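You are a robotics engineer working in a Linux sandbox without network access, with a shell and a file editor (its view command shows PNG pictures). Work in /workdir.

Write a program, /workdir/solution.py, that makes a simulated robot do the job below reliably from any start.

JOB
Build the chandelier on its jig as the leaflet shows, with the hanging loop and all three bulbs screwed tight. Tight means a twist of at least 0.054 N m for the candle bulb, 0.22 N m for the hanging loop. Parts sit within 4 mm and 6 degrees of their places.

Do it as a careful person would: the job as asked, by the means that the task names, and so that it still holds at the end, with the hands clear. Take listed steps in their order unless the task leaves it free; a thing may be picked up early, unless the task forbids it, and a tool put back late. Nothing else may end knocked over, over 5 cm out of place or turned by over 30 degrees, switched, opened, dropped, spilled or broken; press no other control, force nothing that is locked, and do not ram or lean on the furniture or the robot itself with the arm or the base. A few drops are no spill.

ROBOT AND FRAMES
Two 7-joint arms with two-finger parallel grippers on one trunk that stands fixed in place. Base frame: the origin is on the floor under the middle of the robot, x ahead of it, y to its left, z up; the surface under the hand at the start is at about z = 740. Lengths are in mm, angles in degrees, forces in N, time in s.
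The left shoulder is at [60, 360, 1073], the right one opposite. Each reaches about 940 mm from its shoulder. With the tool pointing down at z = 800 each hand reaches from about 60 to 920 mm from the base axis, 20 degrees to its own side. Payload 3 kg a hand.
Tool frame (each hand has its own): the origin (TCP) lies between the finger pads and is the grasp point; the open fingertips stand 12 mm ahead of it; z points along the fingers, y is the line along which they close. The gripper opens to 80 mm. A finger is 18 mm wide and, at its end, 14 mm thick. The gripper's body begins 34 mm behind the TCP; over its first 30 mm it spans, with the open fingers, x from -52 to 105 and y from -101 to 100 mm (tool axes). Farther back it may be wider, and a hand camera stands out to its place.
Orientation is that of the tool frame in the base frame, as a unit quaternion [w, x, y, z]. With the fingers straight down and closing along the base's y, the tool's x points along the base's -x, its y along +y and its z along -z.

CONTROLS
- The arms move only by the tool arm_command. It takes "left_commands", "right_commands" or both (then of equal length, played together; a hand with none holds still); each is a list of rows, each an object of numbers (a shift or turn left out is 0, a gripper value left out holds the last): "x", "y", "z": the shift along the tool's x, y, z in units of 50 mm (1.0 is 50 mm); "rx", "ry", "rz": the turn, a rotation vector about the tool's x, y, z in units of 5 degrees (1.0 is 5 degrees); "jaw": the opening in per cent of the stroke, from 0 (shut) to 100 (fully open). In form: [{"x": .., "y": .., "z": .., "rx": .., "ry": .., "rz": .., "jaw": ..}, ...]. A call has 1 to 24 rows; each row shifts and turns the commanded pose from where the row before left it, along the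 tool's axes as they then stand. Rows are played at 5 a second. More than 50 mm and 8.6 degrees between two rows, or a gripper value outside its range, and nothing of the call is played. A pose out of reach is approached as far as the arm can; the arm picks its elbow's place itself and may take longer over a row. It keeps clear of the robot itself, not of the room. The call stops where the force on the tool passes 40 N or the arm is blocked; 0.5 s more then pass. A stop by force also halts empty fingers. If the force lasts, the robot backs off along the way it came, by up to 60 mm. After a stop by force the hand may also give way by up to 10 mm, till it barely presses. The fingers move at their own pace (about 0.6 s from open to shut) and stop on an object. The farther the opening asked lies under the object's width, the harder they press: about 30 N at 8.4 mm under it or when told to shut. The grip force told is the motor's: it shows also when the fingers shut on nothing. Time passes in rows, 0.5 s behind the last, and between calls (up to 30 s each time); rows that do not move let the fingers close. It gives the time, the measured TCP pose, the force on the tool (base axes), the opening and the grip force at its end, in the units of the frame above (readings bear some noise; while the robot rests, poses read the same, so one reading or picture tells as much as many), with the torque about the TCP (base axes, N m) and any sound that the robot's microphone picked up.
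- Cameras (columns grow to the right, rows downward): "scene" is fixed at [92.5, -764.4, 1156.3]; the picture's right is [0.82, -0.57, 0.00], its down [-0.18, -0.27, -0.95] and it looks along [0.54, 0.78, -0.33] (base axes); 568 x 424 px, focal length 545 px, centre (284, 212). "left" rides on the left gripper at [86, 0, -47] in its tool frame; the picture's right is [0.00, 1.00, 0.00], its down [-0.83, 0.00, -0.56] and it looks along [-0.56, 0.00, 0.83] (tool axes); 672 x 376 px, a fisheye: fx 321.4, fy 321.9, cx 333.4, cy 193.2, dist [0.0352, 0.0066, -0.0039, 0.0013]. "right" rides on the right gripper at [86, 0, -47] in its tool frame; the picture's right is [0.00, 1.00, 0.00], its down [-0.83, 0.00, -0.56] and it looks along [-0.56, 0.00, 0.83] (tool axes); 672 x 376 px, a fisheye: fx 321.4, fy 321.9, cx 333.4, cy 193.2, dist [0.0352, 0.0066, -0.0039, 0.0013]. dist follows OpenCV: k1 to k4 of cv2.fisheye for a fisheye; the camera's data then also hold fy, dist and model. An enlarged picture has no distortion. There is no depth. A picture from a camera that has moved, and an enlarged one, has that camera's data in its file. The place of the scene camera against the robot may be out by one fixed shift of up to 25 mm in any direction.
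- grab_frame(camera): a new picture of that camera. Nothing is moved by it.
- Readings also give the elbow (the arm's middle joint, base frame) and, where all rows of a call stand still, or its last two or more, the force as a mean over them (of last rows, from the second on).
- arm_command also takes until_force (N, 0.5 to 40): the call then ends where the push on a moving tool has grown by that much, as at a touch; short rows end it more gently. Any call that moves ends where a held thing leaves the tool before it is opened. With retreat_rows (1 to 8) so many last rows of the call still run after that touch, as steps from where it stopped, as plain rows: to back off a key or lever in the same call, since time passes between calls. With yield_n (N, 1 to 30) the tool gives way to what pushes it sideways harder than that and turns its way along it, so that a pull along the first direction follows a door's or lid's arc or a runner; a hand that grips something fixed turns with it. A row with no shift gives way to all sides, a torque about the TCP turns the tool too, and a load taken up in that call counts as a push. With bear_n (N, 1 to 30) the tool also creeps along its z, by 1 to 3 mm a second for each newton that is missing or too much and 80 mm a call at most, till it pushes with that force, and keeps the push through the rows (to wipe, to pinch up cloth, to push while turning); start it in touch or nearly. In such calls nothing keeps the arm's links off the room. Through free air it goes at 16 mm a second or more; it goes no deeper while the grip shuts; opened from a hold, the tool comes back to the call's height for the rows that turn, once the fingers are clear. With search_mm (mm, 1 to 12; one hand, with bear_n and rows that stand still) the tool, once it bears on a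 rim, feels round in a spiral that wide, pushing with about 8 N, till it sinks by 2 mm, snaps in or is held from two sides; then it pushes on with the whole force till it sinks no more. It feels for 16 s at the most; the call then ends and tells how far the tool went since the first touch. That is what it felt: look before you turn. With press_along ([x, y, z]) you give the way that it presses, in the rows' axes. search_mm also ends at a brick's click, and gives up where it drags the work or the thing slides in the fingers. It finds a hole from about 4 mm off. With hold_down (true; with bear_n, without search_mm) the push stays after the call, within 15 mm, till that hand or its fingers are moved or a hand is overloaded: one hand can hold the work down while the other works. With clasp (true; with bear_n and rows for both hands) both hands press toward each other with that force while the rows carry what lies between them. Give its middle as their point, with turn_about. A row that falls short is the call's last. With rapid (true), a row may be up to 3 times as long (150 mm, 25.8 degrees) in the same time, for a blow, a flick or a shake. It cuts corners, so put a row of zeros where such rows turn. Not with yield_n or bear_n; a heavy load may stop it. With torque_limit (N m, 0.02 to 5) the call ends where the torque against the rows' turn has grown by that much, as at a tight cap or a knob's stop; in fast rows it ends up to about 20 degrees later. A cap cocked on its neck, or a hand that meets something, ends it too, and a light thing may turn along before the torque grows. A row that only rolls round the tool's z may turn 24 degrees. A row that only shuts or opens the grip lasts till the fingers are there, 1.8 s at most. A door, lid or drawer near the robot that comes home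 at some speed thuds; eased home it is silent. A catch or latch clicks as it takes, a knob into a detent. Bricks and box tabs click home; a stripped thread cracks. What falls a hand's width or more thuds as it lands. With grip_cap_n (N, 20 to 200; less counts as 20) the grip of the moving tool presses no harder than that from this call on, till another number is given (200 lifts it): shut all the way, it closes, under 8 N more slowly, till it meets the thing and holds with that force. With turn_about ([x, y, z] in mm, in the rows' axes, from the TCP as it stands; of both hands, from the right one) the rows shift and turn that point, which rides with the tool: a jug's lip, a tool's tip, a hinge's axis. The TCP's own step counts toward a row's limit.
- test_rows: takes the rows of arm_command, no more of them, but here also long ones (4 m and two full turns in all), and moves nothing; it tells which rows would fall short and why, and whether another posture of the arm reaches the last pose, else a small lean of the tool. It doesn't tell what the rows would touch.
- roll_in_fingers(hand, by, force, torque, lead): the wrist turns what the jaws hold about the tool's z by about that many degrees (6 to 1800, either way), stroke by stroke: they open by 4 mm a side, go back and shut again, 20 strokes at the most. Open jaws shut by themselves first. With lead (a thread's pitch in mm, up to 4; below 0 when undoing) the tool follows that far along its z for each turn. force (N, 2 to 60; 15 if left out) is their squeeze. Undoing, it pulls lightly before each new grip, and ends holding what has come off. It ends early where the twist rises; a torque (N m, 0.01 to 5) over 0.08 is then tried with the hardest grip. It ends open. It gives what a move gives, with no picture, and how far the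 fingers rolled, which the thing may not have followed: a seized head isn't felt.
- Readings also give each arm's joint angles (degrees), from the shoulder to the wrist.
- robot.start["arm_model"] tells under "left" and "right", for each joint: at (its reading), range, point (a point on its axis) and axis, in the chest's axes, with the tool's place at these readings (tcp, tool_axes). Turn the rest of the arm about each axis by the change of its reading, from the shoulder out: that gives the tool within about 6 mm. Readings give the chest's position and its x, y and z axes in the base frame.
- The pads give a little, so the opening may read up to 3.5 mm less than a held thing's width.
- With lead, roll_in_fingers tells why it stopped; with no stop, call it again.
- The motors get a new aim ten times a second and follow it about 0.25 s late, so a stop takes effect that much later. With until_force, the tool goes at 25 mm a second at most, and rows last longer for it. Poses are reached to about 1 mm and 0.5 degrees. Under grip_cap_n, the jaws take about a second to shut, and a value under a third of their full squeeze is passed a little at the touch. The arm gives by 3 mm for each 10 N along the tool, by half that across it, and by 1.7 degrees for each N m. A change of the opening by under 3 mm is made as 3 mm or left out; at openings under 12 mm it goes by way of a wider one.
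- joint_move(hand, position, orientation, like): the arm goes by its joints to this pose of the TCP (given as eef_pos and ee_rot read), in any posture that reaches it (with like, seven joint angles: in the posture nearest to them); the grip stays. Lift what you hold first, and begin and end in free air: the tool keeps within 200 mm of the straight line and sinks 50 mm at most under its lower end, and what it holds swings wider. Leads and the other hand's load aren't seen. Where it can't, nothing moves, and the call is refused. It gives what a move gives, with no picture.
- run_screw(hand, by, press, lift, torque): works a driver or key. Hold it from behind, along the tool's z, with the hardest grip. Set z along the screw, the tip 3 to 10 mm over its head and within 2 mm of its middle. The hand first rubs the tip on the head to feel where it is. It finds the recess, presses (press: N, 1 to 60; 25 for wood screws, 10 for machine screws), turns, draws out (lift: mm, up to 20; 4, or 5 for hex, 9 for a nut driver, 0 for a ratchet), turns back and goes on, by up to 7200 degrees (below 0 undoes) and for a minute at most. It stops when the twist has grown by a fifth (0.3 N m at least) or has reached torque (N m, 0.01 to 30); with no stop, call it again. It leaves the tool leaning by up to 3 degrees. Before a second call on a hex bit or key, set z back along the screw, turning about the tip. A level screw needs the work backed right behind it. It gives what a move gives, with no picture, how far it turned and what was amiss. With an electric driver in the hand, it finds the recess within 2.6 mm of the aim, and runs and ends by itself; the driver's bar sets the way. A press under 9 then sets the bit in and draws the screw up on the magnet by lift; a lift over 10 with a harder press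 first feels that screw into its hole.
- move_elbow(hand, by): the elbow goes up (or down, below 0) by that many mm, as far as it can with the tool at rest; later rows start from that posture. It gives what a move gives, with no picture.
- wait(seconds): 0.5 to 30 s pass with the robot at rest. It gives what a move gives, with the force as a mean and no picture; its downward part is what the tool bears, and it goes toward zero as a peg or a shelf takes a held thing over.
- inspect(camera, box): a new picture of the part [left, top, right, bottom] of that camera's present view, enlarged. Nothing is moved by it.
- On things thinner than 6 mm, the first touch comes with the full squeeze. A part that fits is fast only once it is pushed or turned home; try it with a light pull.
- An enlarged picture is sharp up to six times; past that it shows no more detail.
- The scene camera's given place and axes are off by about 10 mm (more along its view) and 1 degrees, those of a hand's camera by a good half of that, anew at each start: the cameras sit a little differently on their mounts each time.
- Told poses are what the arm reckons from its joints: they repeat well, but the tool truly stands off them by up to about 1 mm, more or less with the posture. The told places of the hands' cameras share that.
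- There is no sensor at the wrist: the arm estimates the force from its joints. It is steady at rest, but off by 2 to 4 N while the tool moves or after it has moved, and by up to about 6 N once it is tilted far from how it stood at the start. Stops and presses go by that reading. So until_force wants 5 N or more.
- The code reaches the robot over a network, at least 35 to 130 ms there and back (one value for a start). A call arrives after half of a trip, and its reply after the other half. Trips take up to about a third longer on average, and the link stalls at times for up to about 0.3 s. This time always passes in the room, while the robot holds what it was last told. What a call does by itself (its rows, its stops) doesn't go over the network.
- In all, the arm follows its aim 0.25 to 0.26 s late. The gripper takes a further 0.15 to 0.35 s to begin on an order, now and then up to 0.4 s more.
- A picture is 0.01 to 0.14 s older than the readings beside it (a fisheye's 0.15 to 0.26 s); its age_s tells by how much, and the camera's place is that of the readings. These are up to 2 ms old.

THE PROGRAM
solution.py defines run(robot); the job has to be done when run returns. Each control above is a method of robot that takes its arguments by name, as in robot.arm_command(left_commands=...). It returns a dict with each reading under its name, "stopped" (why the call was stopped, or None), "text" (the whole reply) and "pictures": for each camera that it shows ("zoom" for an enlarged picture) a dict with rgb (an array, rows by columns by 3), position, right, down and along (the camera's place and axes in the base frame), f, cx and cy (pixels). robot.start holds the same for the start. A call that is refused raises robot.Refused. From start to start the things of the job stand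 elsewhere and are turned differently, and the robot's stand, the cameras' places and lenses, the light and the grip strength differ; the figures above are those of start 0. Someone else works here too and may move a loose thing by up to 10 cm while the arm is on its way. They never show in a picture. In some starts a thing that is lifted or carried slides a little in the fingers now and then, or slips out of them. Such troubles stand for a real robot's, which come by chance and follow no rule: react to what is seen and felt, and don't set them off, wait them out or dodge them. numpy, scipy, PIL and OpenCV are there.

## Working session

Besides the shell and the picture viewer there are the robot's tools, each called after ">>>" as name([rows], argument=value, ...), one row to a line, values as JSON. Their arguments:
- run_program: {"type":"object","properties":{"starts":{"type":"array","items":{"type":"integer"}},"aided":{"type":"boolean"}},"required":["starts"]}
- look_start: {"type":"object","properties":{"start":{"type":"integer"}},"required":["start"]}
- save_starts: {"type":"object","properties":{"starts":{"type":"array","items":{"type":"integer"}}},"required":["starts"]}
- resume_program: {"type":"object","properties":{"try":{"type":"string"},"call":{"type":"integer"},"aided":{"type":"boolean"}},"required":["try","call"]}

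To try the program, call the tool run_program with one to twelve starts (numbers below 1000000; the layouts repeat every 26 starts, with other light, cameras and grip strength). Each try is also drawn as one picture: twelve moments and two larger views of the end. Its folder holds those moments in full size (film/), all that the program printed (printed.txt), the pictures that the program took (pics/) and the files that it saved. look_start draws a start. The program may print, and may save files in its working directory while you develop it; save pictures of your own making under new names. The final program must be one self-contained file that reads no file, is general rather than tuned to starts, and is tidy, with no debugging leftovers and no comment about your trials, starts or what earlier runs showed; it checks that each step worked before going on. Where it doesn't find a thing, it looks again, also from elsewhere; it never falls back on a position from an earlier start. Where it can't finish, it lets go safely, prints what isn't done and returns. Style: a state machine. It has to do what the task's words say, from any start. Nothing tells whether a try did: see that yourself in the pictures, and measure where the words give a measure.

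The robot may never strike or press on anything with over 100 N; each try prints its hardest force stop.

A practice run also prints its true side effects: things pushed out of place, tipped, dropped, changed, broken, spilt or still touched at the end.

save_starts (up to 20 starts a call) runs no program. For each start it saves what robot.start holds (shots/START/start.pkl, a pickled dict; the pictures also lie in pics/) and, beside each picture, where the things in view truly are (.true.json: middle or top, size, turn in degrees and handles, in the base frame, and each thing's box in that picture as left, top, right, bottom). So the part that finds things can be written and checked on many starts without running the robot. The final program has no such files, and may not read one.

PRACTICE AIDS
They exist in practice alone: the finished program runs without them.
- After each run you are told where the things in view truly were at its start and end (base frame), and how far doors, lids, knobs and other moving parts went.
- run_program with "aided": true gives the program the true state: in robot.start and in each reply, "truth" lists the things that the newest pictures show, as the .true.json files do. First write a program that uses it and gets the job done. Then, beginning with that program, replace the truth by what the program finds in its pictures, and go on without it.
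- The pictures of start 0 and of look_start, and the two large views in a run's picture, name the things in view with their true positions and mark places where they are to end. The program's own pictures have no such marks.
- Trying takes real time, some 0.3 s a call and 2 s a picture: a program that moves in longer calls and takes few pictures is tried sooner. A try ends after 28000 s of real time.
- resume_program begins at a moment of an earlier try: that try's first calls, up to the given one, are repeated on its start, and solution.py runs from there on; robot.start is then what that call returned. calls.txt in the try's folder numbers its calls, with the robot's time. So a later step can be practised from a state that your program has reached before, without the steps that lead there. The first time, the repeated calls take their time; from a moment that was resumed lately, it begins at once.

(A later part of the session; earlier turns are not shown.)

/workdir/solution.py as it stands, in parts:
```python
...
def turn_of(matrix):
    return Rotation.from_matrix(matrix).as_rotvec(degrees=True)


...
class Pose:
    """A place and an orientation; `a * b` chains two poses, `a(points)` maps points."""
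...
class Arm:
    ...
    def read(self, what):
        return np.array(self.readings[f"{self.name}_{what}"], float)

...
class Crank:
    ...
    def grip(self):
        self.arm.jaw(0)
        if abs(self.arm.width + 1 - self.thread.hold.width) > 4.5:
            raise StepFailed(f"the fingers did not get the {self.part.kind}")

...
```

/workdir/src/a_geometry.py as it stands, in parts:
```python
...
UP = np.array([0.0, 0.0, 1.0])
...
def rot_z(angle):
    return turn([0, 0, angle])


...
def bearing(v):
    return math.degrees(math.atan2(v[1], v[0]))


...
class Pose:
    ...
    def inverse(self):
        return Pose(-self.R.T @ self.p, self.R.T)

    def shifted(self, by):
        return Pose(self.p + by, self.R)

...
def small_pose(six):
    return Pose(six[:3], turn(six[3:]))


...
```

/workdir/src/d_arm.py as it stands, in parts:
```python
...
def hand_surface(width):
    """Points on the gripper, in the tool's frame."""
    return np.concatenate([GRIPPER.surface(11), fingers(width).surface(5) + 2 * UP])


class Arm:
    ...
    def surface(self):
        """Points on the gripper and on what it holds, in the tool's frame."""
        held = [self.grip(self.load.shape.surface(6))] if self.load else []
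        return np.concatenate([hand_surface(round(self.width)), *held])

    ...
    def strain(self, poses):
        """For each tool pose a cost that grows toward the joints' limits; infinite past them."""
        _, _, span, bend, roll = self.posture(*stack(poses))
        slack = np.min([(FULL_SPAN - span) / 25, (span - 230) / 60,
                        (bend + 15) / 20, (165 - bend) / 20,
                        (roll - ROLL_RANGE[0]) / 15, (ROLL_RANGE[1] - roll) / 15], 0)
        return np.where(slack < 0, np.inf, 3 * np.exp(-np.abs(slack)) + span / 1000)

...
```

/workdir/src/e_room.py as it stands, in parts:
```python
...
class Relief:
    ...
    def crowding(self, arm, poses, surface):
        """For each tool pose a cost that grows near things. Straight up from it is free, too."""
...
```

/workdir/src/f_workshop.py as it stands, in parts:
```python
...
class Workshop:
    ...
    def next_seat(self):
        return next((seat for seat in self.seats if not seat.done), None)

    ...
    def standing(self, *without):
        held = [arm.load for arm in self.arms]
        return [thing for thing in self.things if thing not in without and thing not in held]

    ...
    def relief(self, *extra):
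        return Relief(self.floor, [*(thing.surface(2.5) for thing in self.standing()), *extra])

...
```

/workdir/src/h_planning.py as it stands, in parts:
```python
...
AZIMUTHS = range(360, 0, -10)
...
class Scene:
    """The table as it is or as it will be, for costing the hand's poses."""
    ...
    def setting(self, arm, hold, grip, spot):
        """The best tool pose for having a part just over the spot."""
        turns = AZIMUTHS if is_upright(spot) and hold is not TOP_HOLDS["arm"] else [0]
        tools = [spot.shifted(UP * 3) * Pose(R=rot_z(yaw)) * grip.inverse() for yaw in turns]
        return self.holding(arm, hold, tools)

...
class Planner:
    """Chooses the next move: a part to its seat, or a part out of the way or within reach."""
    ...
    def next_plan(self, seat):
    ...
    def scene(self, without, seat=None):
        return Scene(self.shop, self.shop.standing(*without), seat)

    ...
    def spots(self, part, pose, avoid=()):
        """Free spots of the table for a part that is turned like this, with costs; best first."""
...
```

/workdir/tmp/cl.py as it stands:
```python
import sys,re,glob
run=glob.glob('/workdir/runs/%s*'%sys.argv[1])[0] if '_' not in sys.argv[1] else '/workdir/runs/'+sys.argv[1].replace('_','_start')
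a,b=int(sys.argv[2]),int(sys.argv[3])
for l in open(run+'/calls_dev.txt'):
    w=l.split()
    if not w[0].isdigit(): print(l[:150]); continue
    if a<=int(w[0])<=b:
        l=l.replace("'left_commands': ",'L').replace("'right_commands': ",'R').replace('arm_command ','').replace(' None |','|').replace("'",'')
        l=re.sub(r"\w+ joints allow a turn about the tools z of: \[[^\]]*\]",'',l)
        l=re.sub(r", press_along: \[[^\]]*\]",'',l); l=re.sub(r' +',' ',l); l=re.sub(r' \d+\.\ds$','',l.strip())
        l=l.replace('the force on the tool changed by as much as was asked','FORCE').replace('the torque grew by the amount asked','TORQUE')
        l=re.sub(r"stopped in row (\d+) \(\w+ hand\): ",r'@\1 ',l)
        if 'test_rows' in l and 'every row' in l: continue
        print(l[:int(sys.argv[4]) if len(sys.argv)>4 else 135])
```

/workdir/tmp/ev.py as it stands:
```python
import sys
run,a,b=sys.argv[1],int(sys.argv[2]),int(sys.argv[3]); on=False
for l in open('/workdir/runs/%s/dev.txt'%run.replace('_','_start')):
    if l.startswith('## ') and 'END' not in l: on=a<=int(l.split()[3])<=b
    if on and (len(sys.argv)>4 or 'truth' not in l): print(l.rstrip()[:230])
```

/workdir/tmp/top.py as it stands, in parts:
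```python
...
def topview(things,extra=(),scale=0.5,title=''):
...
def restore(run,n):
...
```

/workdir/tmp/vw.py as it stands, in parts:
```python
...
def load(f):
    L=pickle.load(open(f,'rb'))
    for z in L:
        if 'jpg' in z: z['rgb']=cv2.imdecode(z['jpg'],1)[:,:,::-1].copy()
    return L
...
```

```bash
cd /workdir/tmp && python3 t13.py 038 037 036 2>&1 | cut -c1-170; python3 cl.py 038_19 1125 1152 150
```

```text
038_start18 562 loop dz -2.3 -0.01 0.04 0.05 -0.03 0.09 -0.12 0.04 0.50 0.44 n 14 | at [610.8 -50. 940.1]  0.52 plan
038_start18 945 bulb dz 7.0 0.03 0.11 -0.12 -0.01 -0.02 -0.13 0.00 -0.11 0.56 n 9 | at [732.4 -49.5 862.6]  0.84 plan
038_start18 1078 bulb dz 8.0 0.01 -0.01 0.14 -0.02 -0.04 0.05 0.02 0.30 n 8 | at [ 549.8 -156. 862.2]  0.76 plan
038_start18 1201 bulb dz 7.6 -0.01 -0.02* 0.02 -0.01* -0.02 0.01 -0.09 0.03 0.38 n 9 | at [552. 60.7 861.2]  0.80 true_up
038_start19 462 loop dz -6.0 -0.07 -0.10 0.04 0.05 -0.17 0.24 -0.02 0.18 0.55 n 13 | at [559.7 49.5 940.2]  0.81 plan
038_start19 845 bulb dz 4.3 -0.13 -0.03 0.01 -0.10 -0.14* -0.04 0.01 0.51 n 8 | at [683.8 46.7 862.1]  0.70 plan
038_start19 973 bulb dz 7.0 -0.14 0.07 0.07 0.00 -0.05 0.08 0.58 n 7 | at [501.9 160.1 861.6]  0.80 plan
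038_start19 1131 bulb dz 2.6 -0.04 0.01 0.30* n 3 | at [496.8 -57.3 863.7]  0.52 true_up
038_start28 566 loop dz -2.7 -0.12 -0.07 0.13 -0.02 -0.11 0.05 0.02 0.40 0.50 n 14 | at [560.8 -49.6 940.5]  0.68 plan
038_start28 947 bulb dz 7.0 -0.06 -0.10 0.01 0.10 0.09* 0.08 -0.02 -0.02 0.51 n 9 | at [683.5 -53.4 862.5]  0.76 plan
038_start28 1086 bulb dz 7.0 0.00* -0.04 0.13 0.11 0.06 0.09 0.00 -0.01 0.47 n 9 | at [504.3 61.5 861.7]  0.68 plan
038_start28 1215 bulb dz 2.4 -0.10 0.03* 0.03* 0.22* n 4 | at [ 495.2 -155.9 866.1]  0.65 recover
038_start28 1248 bulb dz 171.6 -0.01 0.00 -0.05 -0.02 0.03 0.00 0.00 0.02 0.48 n 27 | at [ 495.5 -154.4 862.5]  0.80 true_up
038_start42 741 loop dz 0.1 -0.09 -0.04 0.02 -0.03 0.07 -0.04 -0.02 0.51 0.42 n 14 | at [659.4 -49.7 941. ]  0.85 plan
038_start42 1159 bulb dz 8.7 -0.09* -0.03* -0.02 0.00 0.00 0.01 -0.01 -0.03 0.32 n 14 | at [785. -52.3 862.7]  0.92 plan
038_start42 1315 bulb dz 9.6 0.03 0.13* -0.02* 0.04 0.00 0.10 0.44 n 7 | at [597.9 58.5 862.6]  0.82 plan
038_start42 1528 bulb dz 6.1 0.02 0.04 -0.01 0.00 0.00 0.05 0.13 -0.01 0.54 n 14 | at [ 595.6 -155.4 872.3]  0.08 recover
038_start42 1619 bulb dz 175.8 0.30 0.27 n 2 | at [ 596.2 -155.3 873. ]  0.09 recover
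038_start42 1647 bulb dz 61.0 0.31 n 1 | at [ 594.2 -153.8 862.5]  0.79 true_up
1125 inspect {camera: left, box: [216, 217, 428, 376]}
1126 inspect {camera: left, box: [277, 129, 367, 245]}
1127 1749.4 {L1} p [496.2 -57.9 936.6] F [ 0. -0.3 0.4] M [0.21, 0.02, 0.09] w 31.1 30.8 None q [44, 23, 1, 105, -5, 62, -12] e [204, 220, 1330] |
1128 1750.4 {L1, until_force: 12} p [496.5 -58.4 928.4] F [ 0.6 -1.7 0.9] M [0.23, 0.13, 0.01] w 31.1 31.2 None q [44, 24, 1, 105, -4, 61, -12] e [207
1129 1751.5 {L1, until_force: 12} p [496.5 -58.8 922.6] F [ 1.7 -1.8 0.1] M [0.2, 0.09, 0.06] w 31.1 31.0 None q [44, 25, 1, 105, -5, 61, -12] e [210,
1130 1752.3 {L1, until_force: 12} p [496.6 -58.6 917.5] F [-0.2 -1.3 1.2] M [0.27, -0.11, 0.16] w 31.1 31.2 None q [43, 25, 1, 106, -5, 59, -12] e [21
1131 1753.9 {L4, until_force: 5} p [496.6 -56.8 911.1] F [ 1. -0.3 2. ] M [0.36, 0.09, 0.19] w 31.1 31.1 @4 FORCE; the commanded pose now lies on the 
1133 1754.9 {L1} p [497. -57.4 910.8] F [0.7 2.7 3.3] M [0.31, 0.08, 0.16] w 31.1 30.9 None q [43, 26, 1, 106, -5, 59, -12] e [212, 213, 1322] |
1134 1758.6 {L15, torque_limit: 0.6} p [497.7 -58.3 909.4] F [3.6 1.8 2. ] M [0.66, -0.05, 0.05] w 31.1 30.9 None q [26, 20, 18, 120, -24, 35, -118] e
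1135 1760.6 {L1} p [497.8 -58. 909.6] F [ 0.9 -1.8 1.2] M [0.53, 0.12, 0.09] w 48.1 0.1 None q [26, 20, 18, 120, -23, 35, -118] e [212, 255, 1342] |
1136 1764.9 {L18} p [496.4 -58.6 910.5] F [0. 0.1 0.8] M [0.19, -0.04, 0.13] w 48.1 0.2 None q [41, 26, 4, 106, -6, 59, -11] e [216, 217, 1322] |
1137 1765.7 {L1, until_force: 12} p [495.5 -58.1 910.5] F [ 0.5 -1.4 -0.9] M [0.37, 0.02, 0.11] w 48.1 0.0 None q [41, 26, 5, 106, -6, 59, -11] e [216
1138 1767.2 {L1} p [496.2 -57.6 910.7] F [4.6 0.8 0.3] M [0.19, 0.39, 0.08] w 31.1 31.2 None q [40, 26, 5, 106, -6, 59, -12] e [217, 218, 1322] |
1139 1768.0 {L1, torque_limit: 0.25} p [495.8 -57.4 910.6] F [ 4.6 -0.3 0.3] M [0.07, 0.14, -0.12] w 31.1 30.8 None q [40, 26, 5, 106, -7, 59, -15] e 
1140 1773.9 {L16, torque_limit: 0.25} p [497.9 -58.5 909.6] F [1.4 4.8 2. ] M [0.32, -0.15, 0.07] w 31.1 30.9 None q [23, 20, 22, 121, -24, 34, -128] 
1141 1775.5 {L1} p [497.9 -58.5 909.7] F [ 0.1 -0.7 3. ] M [0.17, -0.03, 0.06] w 48.1 0.1 None q [23, 20, 22, 121, -24, 34, -128] e [216, 261, 1342] |
1142 1780.0 {L19} p [495.8 -60.1 910.6] F [ 0.9 -0.7 -0.2] M [0.27, 0.03, 0.01] w 48.1 0.2 None q [40, 26, 6, 106, -7, 59, -10] e [218, 218, 1321] |
1143 1780.8 {L1, until_force: 12} p [496.1 -57.3 909.1] F [ 0.7 -2.6 -0.9] M [0.45, -0.06, -0.01] w 48.1 0.0 None q [40, 26, 6, 106, -7, 59, -11] e [2
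1144 1782.6 {L1} p [496.9 -56.9 909.5] F [1.7 0.3 0.7] M [0.25, 0.06, 0.03] w 30.7 31.0 None q [39, 26, 6, 106, -7, 59, -11] e [219, 219, 1322] |
1145 1783.4 {L1, torque_limit: 0.25} p [497. -56.9 909.5] F [2.1 0.5 0.8] M [0.34, -0.05, 0.04] w 30.7 31.1 None q [39, 26, 6, 106, -8, 59, -14] e [21
1146 1787.3 {L16, torque_limit: 0.25} p [497.2 -58.8 907.9] F [6.8 6. 2.1] M [0.54, 0.37, 0.12] w 30.7 30.9 None q [22, 21, 22, 120, -24, 34, -128] e 
1147 1789.4 {L1} p [498.2 -58.4 908.5] F [1.7 1.3 0.1] M [-0.01, -0.03, -0.18] w 47.7 0.1 None q [22, 21, 22, 120, -24, 34, -128] e [218, 262, 1341] |
1148 1790.2 {L1} p [498.3 -58.4 908.5] F [1.7 1.3 0. ] M [-0.01, -0.01, -0.17] w 47.7 0.0 None q [22, 21, 22, 120, -24, 34, -128] e [218, 262, 1341] |
1149 1792.0 {L6} p [495.2 -62.1 963.5] F [-0.6 0.6 -0.2] M [0.21, -0.15, 0.06] w 47.7 0.0 None q [20, 15, 26, 120, -19, 39, -132] e [192, 274, 1359] |
1150 inspect {camera: left, box: [251, 164, 382, 314]}
1151 1793.2 {L1} p [495.6 -61. 967.1] F [0.3 0.4 0.7] M [0.17, 0.02, -0.06] w 47.7 0.1 None q [20, 15, 26, 120, -18, 40, -132] e [191, 275, 1360] |
1152 1794.1 {L1} p [495.5 -61.1 967.1] F [0.7 0.3 1.2] M [0.14, 0.03, -0.03] w 47.7 0.2 None q [20, 15, 26, 120, -18, 40, -132] e [191, 275, 1360] |
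```

```bash
cd /workdir/tmp && python3 ev.py 038_42 1500 1660 t | cut -c1-200
```

```text
## insert call 1505 t 2309.3 bulb
   fit bulb [1520] at [ 609.7 -147.3  894.2] d [ 0.8  0.8 -0.1] r [ 0.8 -0.8  0. ] score 0.72
   fit bulb [1520] at [ 610.3 -146.9  893.6] d [ 1.4  1.2 -0.7] r [ 0.8 -1.2 -0. ] score 0.76
   fit arm [1521] at [ 598.3 -155.7  761.8] d [-0.8  0.8  0. ] r [-0.1 -0.3 -0. ] score 0.58
   truth [([595.0, -159.0, 898.0], 65.0, 1)]
## screw call 1528 t 2354.5 bulb
   fit bulb [1617] at [ 590.1 -153.3  861.8] d [-6.5  3.2  0.3] r [-0.   0.8  0. ] score 0.73
   fit bulb [1618] at [ 590.5 -153.3  861.8] d [-6.1  3.2  0.3] r [-0.1  0.1  0. ] score 0.71
   fit bulb [1618] at [ 596.  -156.8  867. ] d [-0.6 -0.3 -0.5] r [-0.  -0.2 -0. ] score 0.11
   fit bulb [1618] at [ 595.6 -155.4  872.3] d [-1.   1.1 -1.2] r [-0.2 -0.2 -0. ] score 0.08
## recover call 1618 t 2508.0 bulb TROUBLE: the bulb is not down on its seat
## plan call 1619 t 2509.6 bulb
## screw call 1619 t 2509.6 bulb
   fit bulb [1632] at [ 590.1 -153.7  862.4] d [-0.3 -0.4  0.6] r [0.1 0.7 0. ] score 0.74
   fit bulb [1645] at [ 590.2 -153.2  861.9] d [-6.4  3.3  0.4] r [-0.   0.7  0. ] score 0.71
   fit bulb [1646] at [ 590.7 -153.5  861.5] d [-5.9  3.  -0. ] r [-0.4 -0.1 -0. ] score 0.66
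   fit bulb [1646] at [ 594.8 -155.4  865.7] d [-1.8  1.1 -1.8] r [-0.1 -0.3 -0. ] score 0.12
   fit bulb [1646] at [ 596.2 -155.3  873. ] d [-0.4  1.2 -0.5] r [-0.2 -0.  -0. ] score 0.09
## recover call 1646 t 2546.3 bulb TROUBLE: the bulb is not down on its seat
## plan call 1647 t 2547.9 bulb
## screw call 1647 t 2547.9 bulb
   fit bulb [1654] at [ 593.8 -153.8  862.3] d [ 3.1 -0.3  0.8] r [0.3 0.  0. ] score 0.77
   fit bulb [1665] at [ 594.2 -153.8  862.5] d [-2.4  2.7  1. ] r [-0.   0.2  0. ] score 0.79
   truth [([592.0, -154.0, 892.0], 62.0, 0)]
```

```bash
cd /workdir/tmp && python3 cl.py 038_42 1632 1665 125; python3 ev.py 038_36 100 260 | cut -c1-200
```

```text
1632 inspect {camera: right, box: [278, 117, 412, 272]}
1633 2535.1 {R13, until_force: 10} p [ 589. -153.8 902.6] F [ 0.5 0.7 -0.2] M [-0.24, -0.14, 0.11] w 47.7 0.0 None q [21, 16,
1635 2536.3 {R2} p [ 589.1 -153.8 902.8] F [ 0.5 0.7 -0.3] M [-0.24, -0.15, 0.11] w 47.7 0.1 None q [21, 16, 0, 124, 0, 38, 2
1636 2537.1 {R1, until_force: 12} p [ 589.1 -153.8 902.8] F [ 0.5 0.7 -0.2] M [-0.24, -0.15, 0.12] w 47.7 0.0 None q [21, 16,
1637 2538.9 {R1} p [ 589.2 -154.3 902.8] F [ 0.8 0.6 -0.4] M [-0.3, -0.19, 0.12] w 31.4 30.6 None q [21, 16, 0, 124, 0, 38, 2
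1638 2539.8 {R1, torque_limit: 0.25} p [ 589.1 -154.1 902.9] F [ 0.8 -0.6 -0.6] M [-0.31, -0.07, 0.1] w 31.1 30.8 @1 TORQUE; 
1639 2540.7 {R1} p [ 589. -153.9 902.9] F [ 0.9 -0.5 -0.3] M [-0.26, -0.12, 0.14] w 31.1 30.8 None q [21, 16, 0, 124, -1, 38,
1640 2541.5 {R1} p [ 588.7 -153.7 902.9] F [ 0.3 -0.7 -0.5] M [-0.23, 0.01, 0.4] w 31.1 30.6 None q [22, 16, 0, 124, -1, 38, 
1641 2542.4 {R1} p [ 589. -153.7 902.9] F [ 0.6 -0.4 -0.6] M [-0.14, -0.04, 0.32] w 31.1 30.4 None q [22, 16, 0, 124, 0, 39, 
1642 2543.7 {R1} p [ 589. -153.8 902.9] F [ 1.3 -0.3 -0.8] M [-0.11, 0.06, 0.05] w 48.1 0.1 None q [22, 16, 0, 124, 0, 39, 27
1643 2544.5 {R1} p [ 589. -153.7 902.9] F [ 1.2 -0.3 -0.6] M [-0.1, 0.04, 0.04] w 48.1 0.1 None q [22, 16, 0, 124, 0, 39, 27]
1644 2546.3 {R6} p [ 588.7 -153.6 964.2] F [ 0.5 -0.3 -1.9] M [-0.26, -0.09, -0.11] w 48.1 0.1 None q [22, 10, 0, 122, 0, 47,
1645 inspect {camera: right, box: [275, 146, 391, 286]}
1646 inspect {camera: right, box: [279, 151, 387, 302]}
1647 2547.9 wait {seconds: 0.5} p [ 588.8 -153.6 964.2] F [ 0.4 -0.4 -2. ] M [-0.24, -0.1, -0.1] w 48.1 0.0 None q [22, 10, 0
1648 2548.8 {R1} p [ 588.8 -153.6 964.1] F [ 0.5 -0.4 -1.9] M [-0.23, -0.1, -0.09] w 48.1 0.1 None q [22, 10, 0, 122, 0, 47, 
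1650 2552.4 {R14} p [ 592.2 -156.1 963.9] F [-0.6 -0.2 -1.8] M [-0.08, -0.13, 0.06] w 48.1 0.2 None q [13, 11, 8, 122, -2, 47
1651 2555.7 {R13} p [ 595.7 -157.7 964.5] F [ 0. -0.5 -1.5] M [-0.21, -0.05, 0.05] w 48.1 0.0 None q [4, 11, 17, 122, -4, 46,
1652 2556.9 joint_move {hand: right, position: [595.7, -157.7, 964.5], orientation: [-0.004999527566966328, 0.999905513393265
1653 2558.8 {R6} p [ 595.8 -157.2 964.9] F [-0.4 -0.9 -2. ] M [-0.14, -0.12, 0.05] w 48.1 0.0 None q [20, 11, 1, 122, 0, 46, 
1654 inspect {camera: right, box: [268, 140, 395, 292]}
1655 2562.2 {R13, until_force: 10} p [ 592.5 -154.8 902. ] F [ 0.9 -0.4 -1.8] M [-0.17, -0.14, 0.09] w 48.1 0.0 None q [20, 1
1656 2563.3 {R2} p [ 592.6 -154.8 902.2] F [ 0.8 -0.5 -1.8] M [-0.17, -0.16, 0.11] w 48.1 0.0 None q [20, 17, 1, 124, 0, 38, 
1657 2564.1 {R1, until_force: 12} p [ 592.9 -153.1 903.4] F [ 0.6 -0.8 -1.9] M [-0.07, 0.05, -0.11] w 48.1 0.1 None q [20, 17
1658 2565.8 {R1} p [ 592.9 -153.6 903. ] F [ 0.9 -2. -1.8] M [-0.15, 0.0, 0.06] w 31.1 31.4 None q [20, 17, 1, 123, -1, 39, -
1659 2566.8 {R1, torque_limit: 0.25} p [ 592.9 -153.6 903.1] F [ 1. -0.1 -0.7] M [-0.2, -0.22, 0.07] w 31.1 30.8 @1 TORQUE; t
1660 2567.7 {R1} p [ 593. -153.8 903.1] F [ 0.4 0.4 -0.8] M [-0.23, -0.1, 0.23] w 31.1 30.6 None q [20, 17, 1, 123, -1, 39, -
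1661 2568.5 {R1} p [ 592.8 -153.8 903.1] F [-0.3 0.2 -0.5] M [-0.3, -0.08, 0.42] w 31.1 31.2 None q [20, 17, 1, 123, -1, 39, 
1662 2569.7 {R1} p [ 592.9 -153.8 903.2] F [ 0.4 0.3 -0.5] M [-0.18, -0.14, 0.11] w 48.1 0.0 None q [21, 17, 1, 123, -1, 39, 
1663 2570.5 {R1} p [ 592.8 -153.8 903.1] F [ 0.4 0.3 -0.6] M [-0.18, -0.14, 0.13] w 48.1 0.1 None q [21, 17, 1, 123, -1, 39, 
1664 2572.4 {R6} p [ 593.7 -153.3 964.7] F [-0.6 -1.8 -2.5] M [0.04, -0.19, -0.01] w 48.1 0.0 None q [20, 11, 1, 121, -1, 47,
1665 inspect {camera: right, box: [287, 132, 406, 273]}
## survey call 171 t 207.9
   fit leaflet [159, 153, 147, 26, 61, 138] at [905.3 474.2 741. ] d [-0.7 -2.7  1. ] r [ 0.  -0.   0.5] score 0.82
   fit leaflet [159, 153, 147, 26, 61, 105] at [903.  510.5 740.4] d [-2.9 -2.4  0.4] r [0.  0.  0.4] score 0.49
   fit leaflet [159, 153, 26, 61, 105, 147] at [895.9 604.7 740.3] d [-1.   1.8  0.3] r [-0.   0.  -1.7] score 0.37
   fit arm [153, 159, 118, 147, 171, 111] at [717.9 381.5 748.2] d [ 1.  -0.4  0.2] r [ 0.  0. -0.] score 0.55
   fit arm [159, 153, 165, 171, 147, 111] at [718.3 451.6 748.1] d [1.3 1.7 0.1] r [-0.   0.  -0.2] score 0.55
   fit arm [153, 118, 147, 13, 159, 52] at [718.5 312.  748.2] d [1.6 2.1 0.2] r [ 0.   0.  -0.2] score 0.53
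   fit arm [46, 61, 33, 98, 39, 52] at [790.4   0.4 748. ] d [ 1.4  2.5 -0. ] r [-0.  -0.  -0.1] score 0.24
   fit arm [153, 132, 118, 147, 13, 125] at [722.  278.3 748.1] d [1.1 0.4 0.1] r [ 0.  -0.  -1.4] score 0.18
   fit strip [67, 73, 61, 26, 84, 52] at [ 729.5 -179.1  740.1] d [ 0.5 -1.   0.1] r [ 0.  -0.   0.1] score 0.87
   fit strip [67, 73, 61, 84, 26, 78] at [ 729.4 -202.2  740.1] d [0.5 0.9 0.1] r [ 0.  -0.   0.1] score 0.63
   fit strip [67, 46, 61, 73, 26, 84] at [ 729.5 -155.4  739.9] d [ 0.6 -2.3 -0.1] r [ 0.  0. -0.] score 0.64
   fit cover [26, 19, 105, 84, 39, 46] at [569.2 -79.4 739.5] d [-0.7 -1.3 -0.5] r [0. 0. 0.] score 0.78
   fit cover [132, 46, 52, 147, 125, 138] at [782.6  93.6 740. ] d [-0.4  0.7  0. ] r [-0. -0. -0.] score 0.34
   fit cover [159, 153, 165, 171, 147, 111] at [762.8 456.4 740. ] d [0.9 0.5 0. ] r [ 0. -0.  0.] score 0.22
   fit cup [118, 153, 13, 147, 111, 105] at [647.4 249.1 739.6] d [ 0.5  0.2 -0.4] r [ 0. -0.  0.] score 0.82
   fit cup [26, 33, 111, 98, 13, 39] at [553.8  46.6 739.6] d [-0.1  1.7 -0.4] r [-0.  0. -0.] score 0.84
   fit cup [171, 165, 105, 19, 111, 132] at [597.1 374.8 739.9] d [-1.8 -0.1 -0.1] r [-0. -0.  0.] score 0.70
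   fit cup [84, 78, 26, 19, 105, 46] at [ 533.7 -200.3  740. ] d [-2.3  0.8 -0. ] r [ 0. -0. -0.] score 0.22
   fit cup [13, 39, 84, 118, 52, 46] at [494.6  41.3 740. ] d [ 0.6 -0.6 -0. ] r [0. 0. 0.] score 0.15
   fit collar [84, 78, 26, 19, 105, 46] at [ 544.7 -206.6  740. ] d [1.8 0.5 0. ] r [0. 0. 0.] score 0.69
   fit collar [171, 165, 105, 19, 111, 132] at [593.1 379.6 740. ] d [-0.8  1.7  0. ] r [0. 0. 0.] score 0.29
   fit collar [105, 26, 33, 111, 98, 13] at [554.6  44.4 740. ] d [-0.3 -0.5  0. ] r [-0.  0. -0.] score 0.22
   fit column [46, 33, 61, 98, 132, 52] at [811.3  -2.2 739.8] d [ 1.4  0.9 -0.2] r [-0. -0.  0.] score 0.68
   fit column [118, 132, 147, 153, 13, 125] at [732.8 231.6 740. ] d [-2.1  0.7  0. ] r [ 0. -0.  0.] score 0.49
   fit column [171, 98, 39, 125, 33, 52] at [503.4 253.8 740. ] d [-0.6 -1.1 -0. ] r [ 0. -0.  0.] score 0.43
   fit loop [46, 132, 52, 147, 125, 138] at [801.5  60.9 755.5] d [-1.1 -0.8 -1.3] r [2.5 2.  1.9] score 0.54
   fit loop [153, 118, 132, 147, 13, 125] at [776.9 305.7 757.1] d [0.2 1.9 0.3] r [-0.2 -0.5  0.4] score 0.30
   fit loop [153, 118, 132, 147, 13, 125] at [713.9 313.4 756.6] d [-1.8  2.9 -0.2] r [-0.6 -0.7 -0.3] score 0.26
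   fit bulb [46, 125, 52, 138, 147, 118] at [936.8 172.5 759.8] d [-0.5 -0.3 -0.2] r [-0.  -0.   0.7] score 0.69
   fit bulb [84, 78, 26, 19, 105, 46] at [ 525.1 -239.4  759.9] d [ 0.   1.  -0.1] r [-0.4  0.2  0.7] score 0.25
   fit bulb [73, 67, 33, 61, 98, 52] at [ 862.1 -256.6  761. ] d [1.1 1.2 0.9] r [ 1.9  1.1 -1.5] score 0.56
   fit bulb [73, 67, 78, 84, 61, 26] at [ 689.1 -285.1  760. ] d [-0.6  0.1 -0. ] r [0.2 0.4 0.7] score 0.55
   fit bulb [33, 111, 13, 98, 39, 118] at [533.4  75.9 760.3] d [-0.6 -2.2  0.3] r [ 0.3  0.2 -0.7] score 0.29
   fit sleeve [118, 132, 147, 153, 13, 125] at [735.  232.8 740.1] d [ 0.1 -1.1  0.1] r [-0.  0.  0.] score 0.72
   fit sleeve [111, 171, 98, 33, 39, 125] at [540.5 202.3 740. ] d [ 0.5 -1.6  0. ] r [-0. -0.  0.] score 0.72
   fit sleeve [171, 98, 39, 125, 33, 52] at [505.2 254.6 740. ] d [ 1.3 -0.3 -0. ] r [ 0. -0.  0.] score 0.69
   fit sleeve [153, 118, 132, 147, 13, 159] at [720.4 315.  740. ] d [0.5 0.1 0. ] r [-0.  0. -0.] score 0.16
   fit sleeve [19, 105, 26, 33, 111, 98] at [554.1  47.1 740. ] d [-0.8 -0.8  0. ] r [-0. -0.  0.] score 0.25
   fit shade [67, 33, 61, 98, 52, 138] at [ 810.7 -107.5  739.8] d [ 0.7  0.6 -0.2] r [-0. -0. -0.] score 0.61
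   fit shade [67, 73, 78, 84, 61, 46] at [ 649.1 -228.9  740. ] d [ 1.2 -0.8  0. ] r [-0. -0.  0.] score 0.69
   fit shade [132, 46, 52, 138, 125, 147] at [898.8  84.5 739.9] d [ 1.9  0.6 -0.1] r [-0. -0. -0.] score 0.60
   fit shade [159, 153, 147, 171, 165, 138] at [781.2 424.1 740. ] d [ 1.2 -1.8  0. ] r [0. 0. 0.] score 0.21
   fit shade [105, 19, 111, 26, 171, 98] at [557.6 204.8 740. ] d [-0.4  0.9  0. ] r [ 0. -0. -0.] score 0.21
## plan call 182 t 269.3
   PLAN cup [647.4 249.1 739.6] left az 170 tilt 0 Hold(height=15, width=60) left [580.1 139.9 740. ] 18.2
## fetch call 182 t 269.3 arm
   fit cup [188] at [647.  249.7 740.4] d [-0.4  0.6  0.8] r [-0. -0. -0.] score 0.70
   fit cup [194] at [646.6 250.9 775.4] d [0.3 0.7 0.3] r [ 0.2 -0.3 -0. ] score 0.62
   fit cup [194] at [646.6 250.9 775.4] d [0.3 0.7 0.3] r [ 0.2 -0.3 -0. ] score 0.63
## put_aside call 194 t 283.0 arm
   fit cup [199] at [579.7 140.5 768.1] d [ 0.1  0.4 -0.2] r [0.  0.1 0. ] score 0.60
   fit cup [199] at [579.7 140.4 768. ] d [ 0.1  0.4 -0.2] r [-0.   0.1  0. ] score 0.60
   fit cup [204] at [579.6 140.2 740.4] d [-0.7  0.2  0.4] r [-0. -0. -0.] score 0.69
## plan call 204 t 294.9 arm
   PLAN hub [708.9 101.9 740. ] right az 30 tilt 10 Hold(height=195, width=10) right [ 855.2 -185.1  710. ] 23.0
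## fetch call 204 t 294.9 arm
   fit hub [218] at [709.3 101.7 739.8] d [ 0.3 -0.2 -0.2] r [0. 0. 0.] score 0.69
   fit hub [224] at [710.  101.9 774.4] d [ 0.7  0.3 -0.4] r [ 0.1 -0.3 -0.1] score 0.76
   fit hub [224] at [710.1 101.9 774.4] d [ 0.7  0.4 -0.4] r [ 0.2 -0.4 -0.1] score 0.76
## put_aside call 224 t 324.7 arm
## recover call 224 t 324.7 arm TROUBLE: there is no room to put the hub down
## put_aside call 225 t 326.2 arm
## recover call 225 t 326.2 arm TROUBLE: there is no room to put the hub down
## put_aside call 226 t 327.3 arm
## recover call 226 t 327.3 arm TROUBLE: there is no room to put the hub down
## put_back call 227 t 328.4 arm
## recover call 227 t 328.4 arm TROUBLE: there is no room to put the hub down
## put_back call 228 t 329.5 arm
## recover call 228 t 329.5 arm TROUBLE: there is no room to put the hub down
## put_back call 229 t 330.7 arm
## recover call 229 t 330.7 arm TROUBLE: there is no room to put the hub down
## put_back call 230 t 331.8 arm
## recover call 230 t 331.8 arm TROUBLE: there is no room to put the hub down
## put_back call 231 t 332.9 arm
## recover call 231 t 332.9 arm TROUBLE: there is no room to put the hub down
## put_back call 232 t 334.1 arm
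## recover call 232 t 334.1 arm TROUBLE: there is no room to put the hub down
## put_back call 233 t 335.3 arm
## recover call 233 t 335.3 arm TROUBLE: there is no room to put the hub down
## put_back call 234 t 336.4 arm
## recover call 234 t 336.4 arm TROUBLE: there is no room to put the hub down
## put_back call 235 t 337.6 arm
## give_up call 235 t 337.6 arm TROUBLE: there is no room to put the hub down
## put_back call 236 t 338.7 arm
## put_back call 237 t 339.8 arm
## END 356.3 69.442673738
```

```bash
cd /workdir/tmp && cat lib.py | head -30; cat > q20.py <<'E'
from top import *
s=restore('038_36',204)
P=Planner(s); seat=s.next_seat()
p=P.next_plan(seat); print(p.part.kind,p.arm.name,p.spot.p,p.cost,p.tool.p)
arm=p.arm; grip=p.tool.inverse()*p.part.pose
now=P.scene([p.part])
print(now.setting(arm,p.hold,grip,p.spot))
arm.load=p.part; arm.grip=grip
sc=Scene(s,s.standing())
print(sc.setting(arm,p.hold,grip,p.spot))
for d in (0.5,1,2):
  for ax in np.eye(6):
    g=small_pose(ax*d)*grip
    print('%.1f'%sc.setting(arm,p.hold,g,p.spot).cost,end=' ')
  print()
cv2.imwrite('a.png',topview(s.things,[(p.spot(p.part.shape.surface(3)),(255,0,0))],1.0)[:,:,::-1])
E
python3 q20.py; python3 cl.py 038_36 216 226 170
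```

```text
import glob,pickle,time
exec(''.join(open(f).read() for f in sorted(glob.glob('/workdir/src/[a-y]_*.py'))))
np.set_printoptions(suppress=True,precision=2,linewidth=180)
from vw import load,mont
def mkview(z,cal=None):
    m=small_pose(np.zeros(6) if cal is None else cal[z['hand']])
    return View(z,m,Pose(*z['tool']),z['width'],np.zeros(3))
def overlay(v,items,size=None,gamma=0.7):
    im=(255*(v.rgb/255.)**gamma).astype(np.uint8)
    s=(size or im.shape[1])/im.shape[1]
    im=cv2.resize(im,None,fx=s,fy=s,interpolation=cv2.INTER_AREA if s<1 else cv2.INTER_CUBIC)
    for it in items:
        shape,pose=it[:2]
        pts,n=visible_outline(shape,pose,v,it[2] if len(it)>2 else (),1.5)
        for u in (v.project(pose(pts))+0.5)*s-0.5: cv2.circle(im,(int(round(u[0])),int(round(u[1]))),0,(255,0,255),-1); cv2.circle(im,(int(round(u[0]))+1,int(round(u[1]))),0,(255,0,255),-1)
    return im
def label(im,t): 
    im=np.ascontiguousarray(im); cv2.putText(im,t,(3,14),0,0.5,(255,255,0),1); return im
hub right [ 855.24 -185.09  710.  ] 23.01281850144462 [708.94 101.9  935.  ]
Choice(cost=np.float64(2.735716310503208), tool=<lib.Pose object at 0x7f7ca0d4b410>, drop=0.0)
Choice(cost=np.float64(2.735716310503208), tool=<lib.Pose object at 0x7f7ca0d4b230>, drop=0.0)
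2.8 2.7 2.7 2.7 2.6 2.7 
2.8 2.7 2.7 2.7 2.5 2.7 
2.9 2.7 2.7 2.7 2.3 2.7 
216 316.6 joint_move {hand: right, position: [709.9, 101.7, 983.1], orientation: [-0.01900546485683247, 0.9622766943301491, 0.2580742070033041, 0.0840241604196804], like:
217 318.3 {R6} p [708.6 102.4 983.5] F [ 0.9 -1.6 0.3] M [0.09, 0.27, -0.06] w 27.8 0.0 None q [34, 46, 2, 64, -4, 60, -173] e [295, -196, 1231] |
218 inspect {camera: right, box: [258, 69, 394, 292]}
219 319.4 {R1, until_force: 12} p [709.6 101.6 979.8] F [ 2. -0.5 0.6] M [0.14, 0.3, 0.1] w 27.8 0.0 None q [34, 46, 3, 65, -3, 59, -173] e [296, -198, 1231] |
220 320.2 {R1, until_force: 12} p [708.8 101.7 973.3] F [0.6 0. 1.6] M [-0.07, 0.22, 0.0] w 27.8 0.0 None q [34, 47, 3, 64, -4, 59, -173] e [297, -196, 1227] |
221 322.4 {R8, until_force: 8} p [709.3 101.5 933.9] F [ 0.8 -0.9 -0.9] M [0.02, 0.11, 0.09] w 27.8 0.1 None q [34, 49, 3, 66, -4, 55, -173] e [302, -194, 1216] |
222 323.6 {R1} p [709.6 101.2 934. ] F [ 1.6 -2.3 -0.8] M [0.06, 0.23, 0.09] w 9.9 24.1 None q [34, 49, 3, 66, -4, 55, -173] e [302, -194, 1216] |
223 324.7 {R3} p [709.4 101.6 969. ] F [ 1.1 -0.8 -5.9] M [0.06, 0.04, 0.05] w 9.9 23.4 None q [33, 48, 4, 65, -4, 58, -173] e [298, -197, 1226] |
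224 inspect {camera: right, box: [246, 74, 407, 376]}
225 326.2 wait {seconds: 0.5} p [709.5 101.6 968.7] F [ 0.3 -0.4 -5.6] M [0.05, -0.07, 0.06] w 9.9 23.7 None q [33, 48, 4, 65, -4, 58, -173] e [298, -197, 1226] |
226 327.3 wait {seconds: 0.5} p [709.5 101.6 968.7] F [ 0.3 -0.3 -5.5] M [0.03, -0.07, 0.06] w 9.9 24.3 None q [33, 48, 4, 65, -4, 58, -173] e [298, -197, 1226] |
```

```bash
cd /workdir/tmp && cat >> q20.py <<'E'
F=pickle.load(open('/workdir/runs/038_start36/fits.pkl','rb'))
f=[f for f in F if 224 in f[1]][0]
z=pickle.load(open('/workdir/runs/038_start36/v0224.pkl','rb'))
g=Pose(*z['tool']).inverse()*Pose(*f[3]); print(g.p,turn_of(g.R),grip.p,turn_of(grip.R))
print(sc.setting(arm,p.hold,g,p.spot))
print(np.linalg.det(g.R))
E
python3 q20.py | tail -3; grep -n "def put_down" -A8 /workdir/runs/038_start36/solution.py 2>/dev/null | head -20; ls /workdir/runs/038_start36 | grep -v pkl; cat /workdir/runs/038_start36/printed.txt | tail -5; diff <(python3 - <<'E'
import glob
print(''.join(open(f).read() for f in sorted(glob.glob('/workdir/src/*.py'))))
E
) /workdir/solution.py | head -40
```

```text
[-32.42   0.04 193.09] [170.91  45.93  14.09] [ 33.86   0.   192.04] [  44.08 -164.5    -3.86]
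Choice(cost=np.float64(inf), tool=<lib.Pose object at 0x7f0a559a82f0>, drop=0.0)
1.0000000000000002
1874:def put_down(shop, arm, hold, spots):
1875-    """Sets the held part down at the first of the spots that the hand can get to."""
1876-    part, scene = arm.load, Scene(shop, shop.standing())
1877-    choices = (scene.setting(arm, hold, arm.grip, spot) for spot in spots)
1878-    tool = next((choice.tool for choice in choices if np.isfinite(choice.cost)), None)
1879-    if tool is None:
1880-        raise StepFailed(f"there is no room to put the {part.kind} down")
1881-    shop.travel(arm, tool.shifted(UP * 25))
1882-    check_grip(shop, arm)
calls.txt
calls_dev.txt
dev.txt
film
film.png
pics
printed.txt
solution.py
R 233 PUT_BACK arm there is no room to put the hub down
R 234 PUT_BACK arm there is no room to put the hub down
While stopping: there is no room to put the hub down.
While stopping: there is no room to put the hub down.
Stopped: there is no room to put the hub down. Not done: hub, arm, arm, arm, cover, column, collar, loop, cup, cup, cup, sleeve, sleeve, sleeve, bulb, bulb, bulb, shade, shade, shade.
616a617,618
> 
> 
823a826,827
> 
> 
941a946,947
> 
> 
1135a1142,1143
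> 
> 
1279a1288,1289
> 
> 
1457a1468,1469
> 
> 
1754a1767,1768
> 
> 
2028a2043,2044
> 
> 
2199a2216,2217
> 
> 
2405a2424,2521
> 
> 
> # ---- development harness ----
> import pickle, os, time, traceback, sys
> np.set_printoptions(suppress=True, precision=1, linewidth=200)
> LOG = open('dev.txt', 'w') if __name__ != 'offline' else sys.stdout
> def log(*a):
>     print(*a, file=LOG); LOG.flush()
> COUNT = [0]
> TRUTH = {}
> class Spy:
>     def __init__(s, robot):
```

```bash
cd /workdir/tmp && cat >> q20.py <<'E'
print(bearing(p.tool.R[:,0]),p.tool.R)
tools=[p.spot.shifted(UP*3)*Pose(R=rot_z(y))*g.inverse() for y in AZIMUTHS]
print(arm.strain(tools)); print(arm.strain([t.shifted(UP*137) for t in tools]))
print(sc.relief.crowding(arm,tools,hand_surface(28)))
print([ (c,sp.p) for c,sp in P.spots(p.part,p.part.pose)][:10])
E
python3 q20.py | tail -14
```

```text
2.8 2.7 2.7 2.7 2.5 2.7 
2.9 2.7 2.7 2.7 2.3 2.7 
[-32.42   0.04 193.09] [170.91  45.93  14.09] [ 33.86   0.   192.04] [  44.08 -164.5    -3.86]
Choice(cost=np.float64(inf), tool=<lib.Pose object at 0x7fb05551c2f0>, drop=0.0)
1.0000000000000002
-149.96779805485804 [[-0.85 -0.5   0.15]
 [-0.49  0.87  0.09]
 [-0.17  0.   -0.98]]
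[3.14 2.19 2.17 2.22 2.33 2.51 2.79 3.19  inf  inf  inf  inf  inf  inf  inf  inf  inf  inf  inf  inf  inf  inf  inf  inf  inf  inf  inf  inf  inf  inf  inf  inf  inf  inf  inf
  inf]
[inf inf inf inf inf inf inf inf inf inf inf inf inf inf inf inf inf inf inf inf inf inf inf inf inf inf inf inf inf inf inf inf inf inf inf inf]
[3.14 2.19 2.17 2.22 2.33 2.51 2.79 3.19  inf  inf  inf  inf  inf  inf  inf  inf  inf  inf  inf  inf  inf  inf  inf  inf  inf  inf  inf  inf  inf  inf  inf  inf  inf  inf  inf
  inf]
[(np.float64(9.25727257794782), array([905.24, -35.09, 710.  ])), (np.float64(10.547476871390254), array([905.24, -60.09, 710.  ])), (np.float64(10.627250571026998), array([ 905.24, -160.09,  710.  ])), (np.float64(10.823464962428625), array([ 905.24, -185.09,  710.  ])), (np.float64(11.58365821615963), array([830.24, 214.91, 710.  ])), (np.float64(11.671878649380723), array([905.24, -85.09, 710.  ])), (np.float64(11.694950897537645), array([905.24, -10.09, 710.  ])), (np.float64(11.69666201812042), array([ 905.24, -135.09,  710.  ])), (np.float64(11.800321606938027), array([ 880.24, -185.09,  710.  ])), (np.float64(11.971397308011383), array([880.24, -35.09, 710.  ]))]
```

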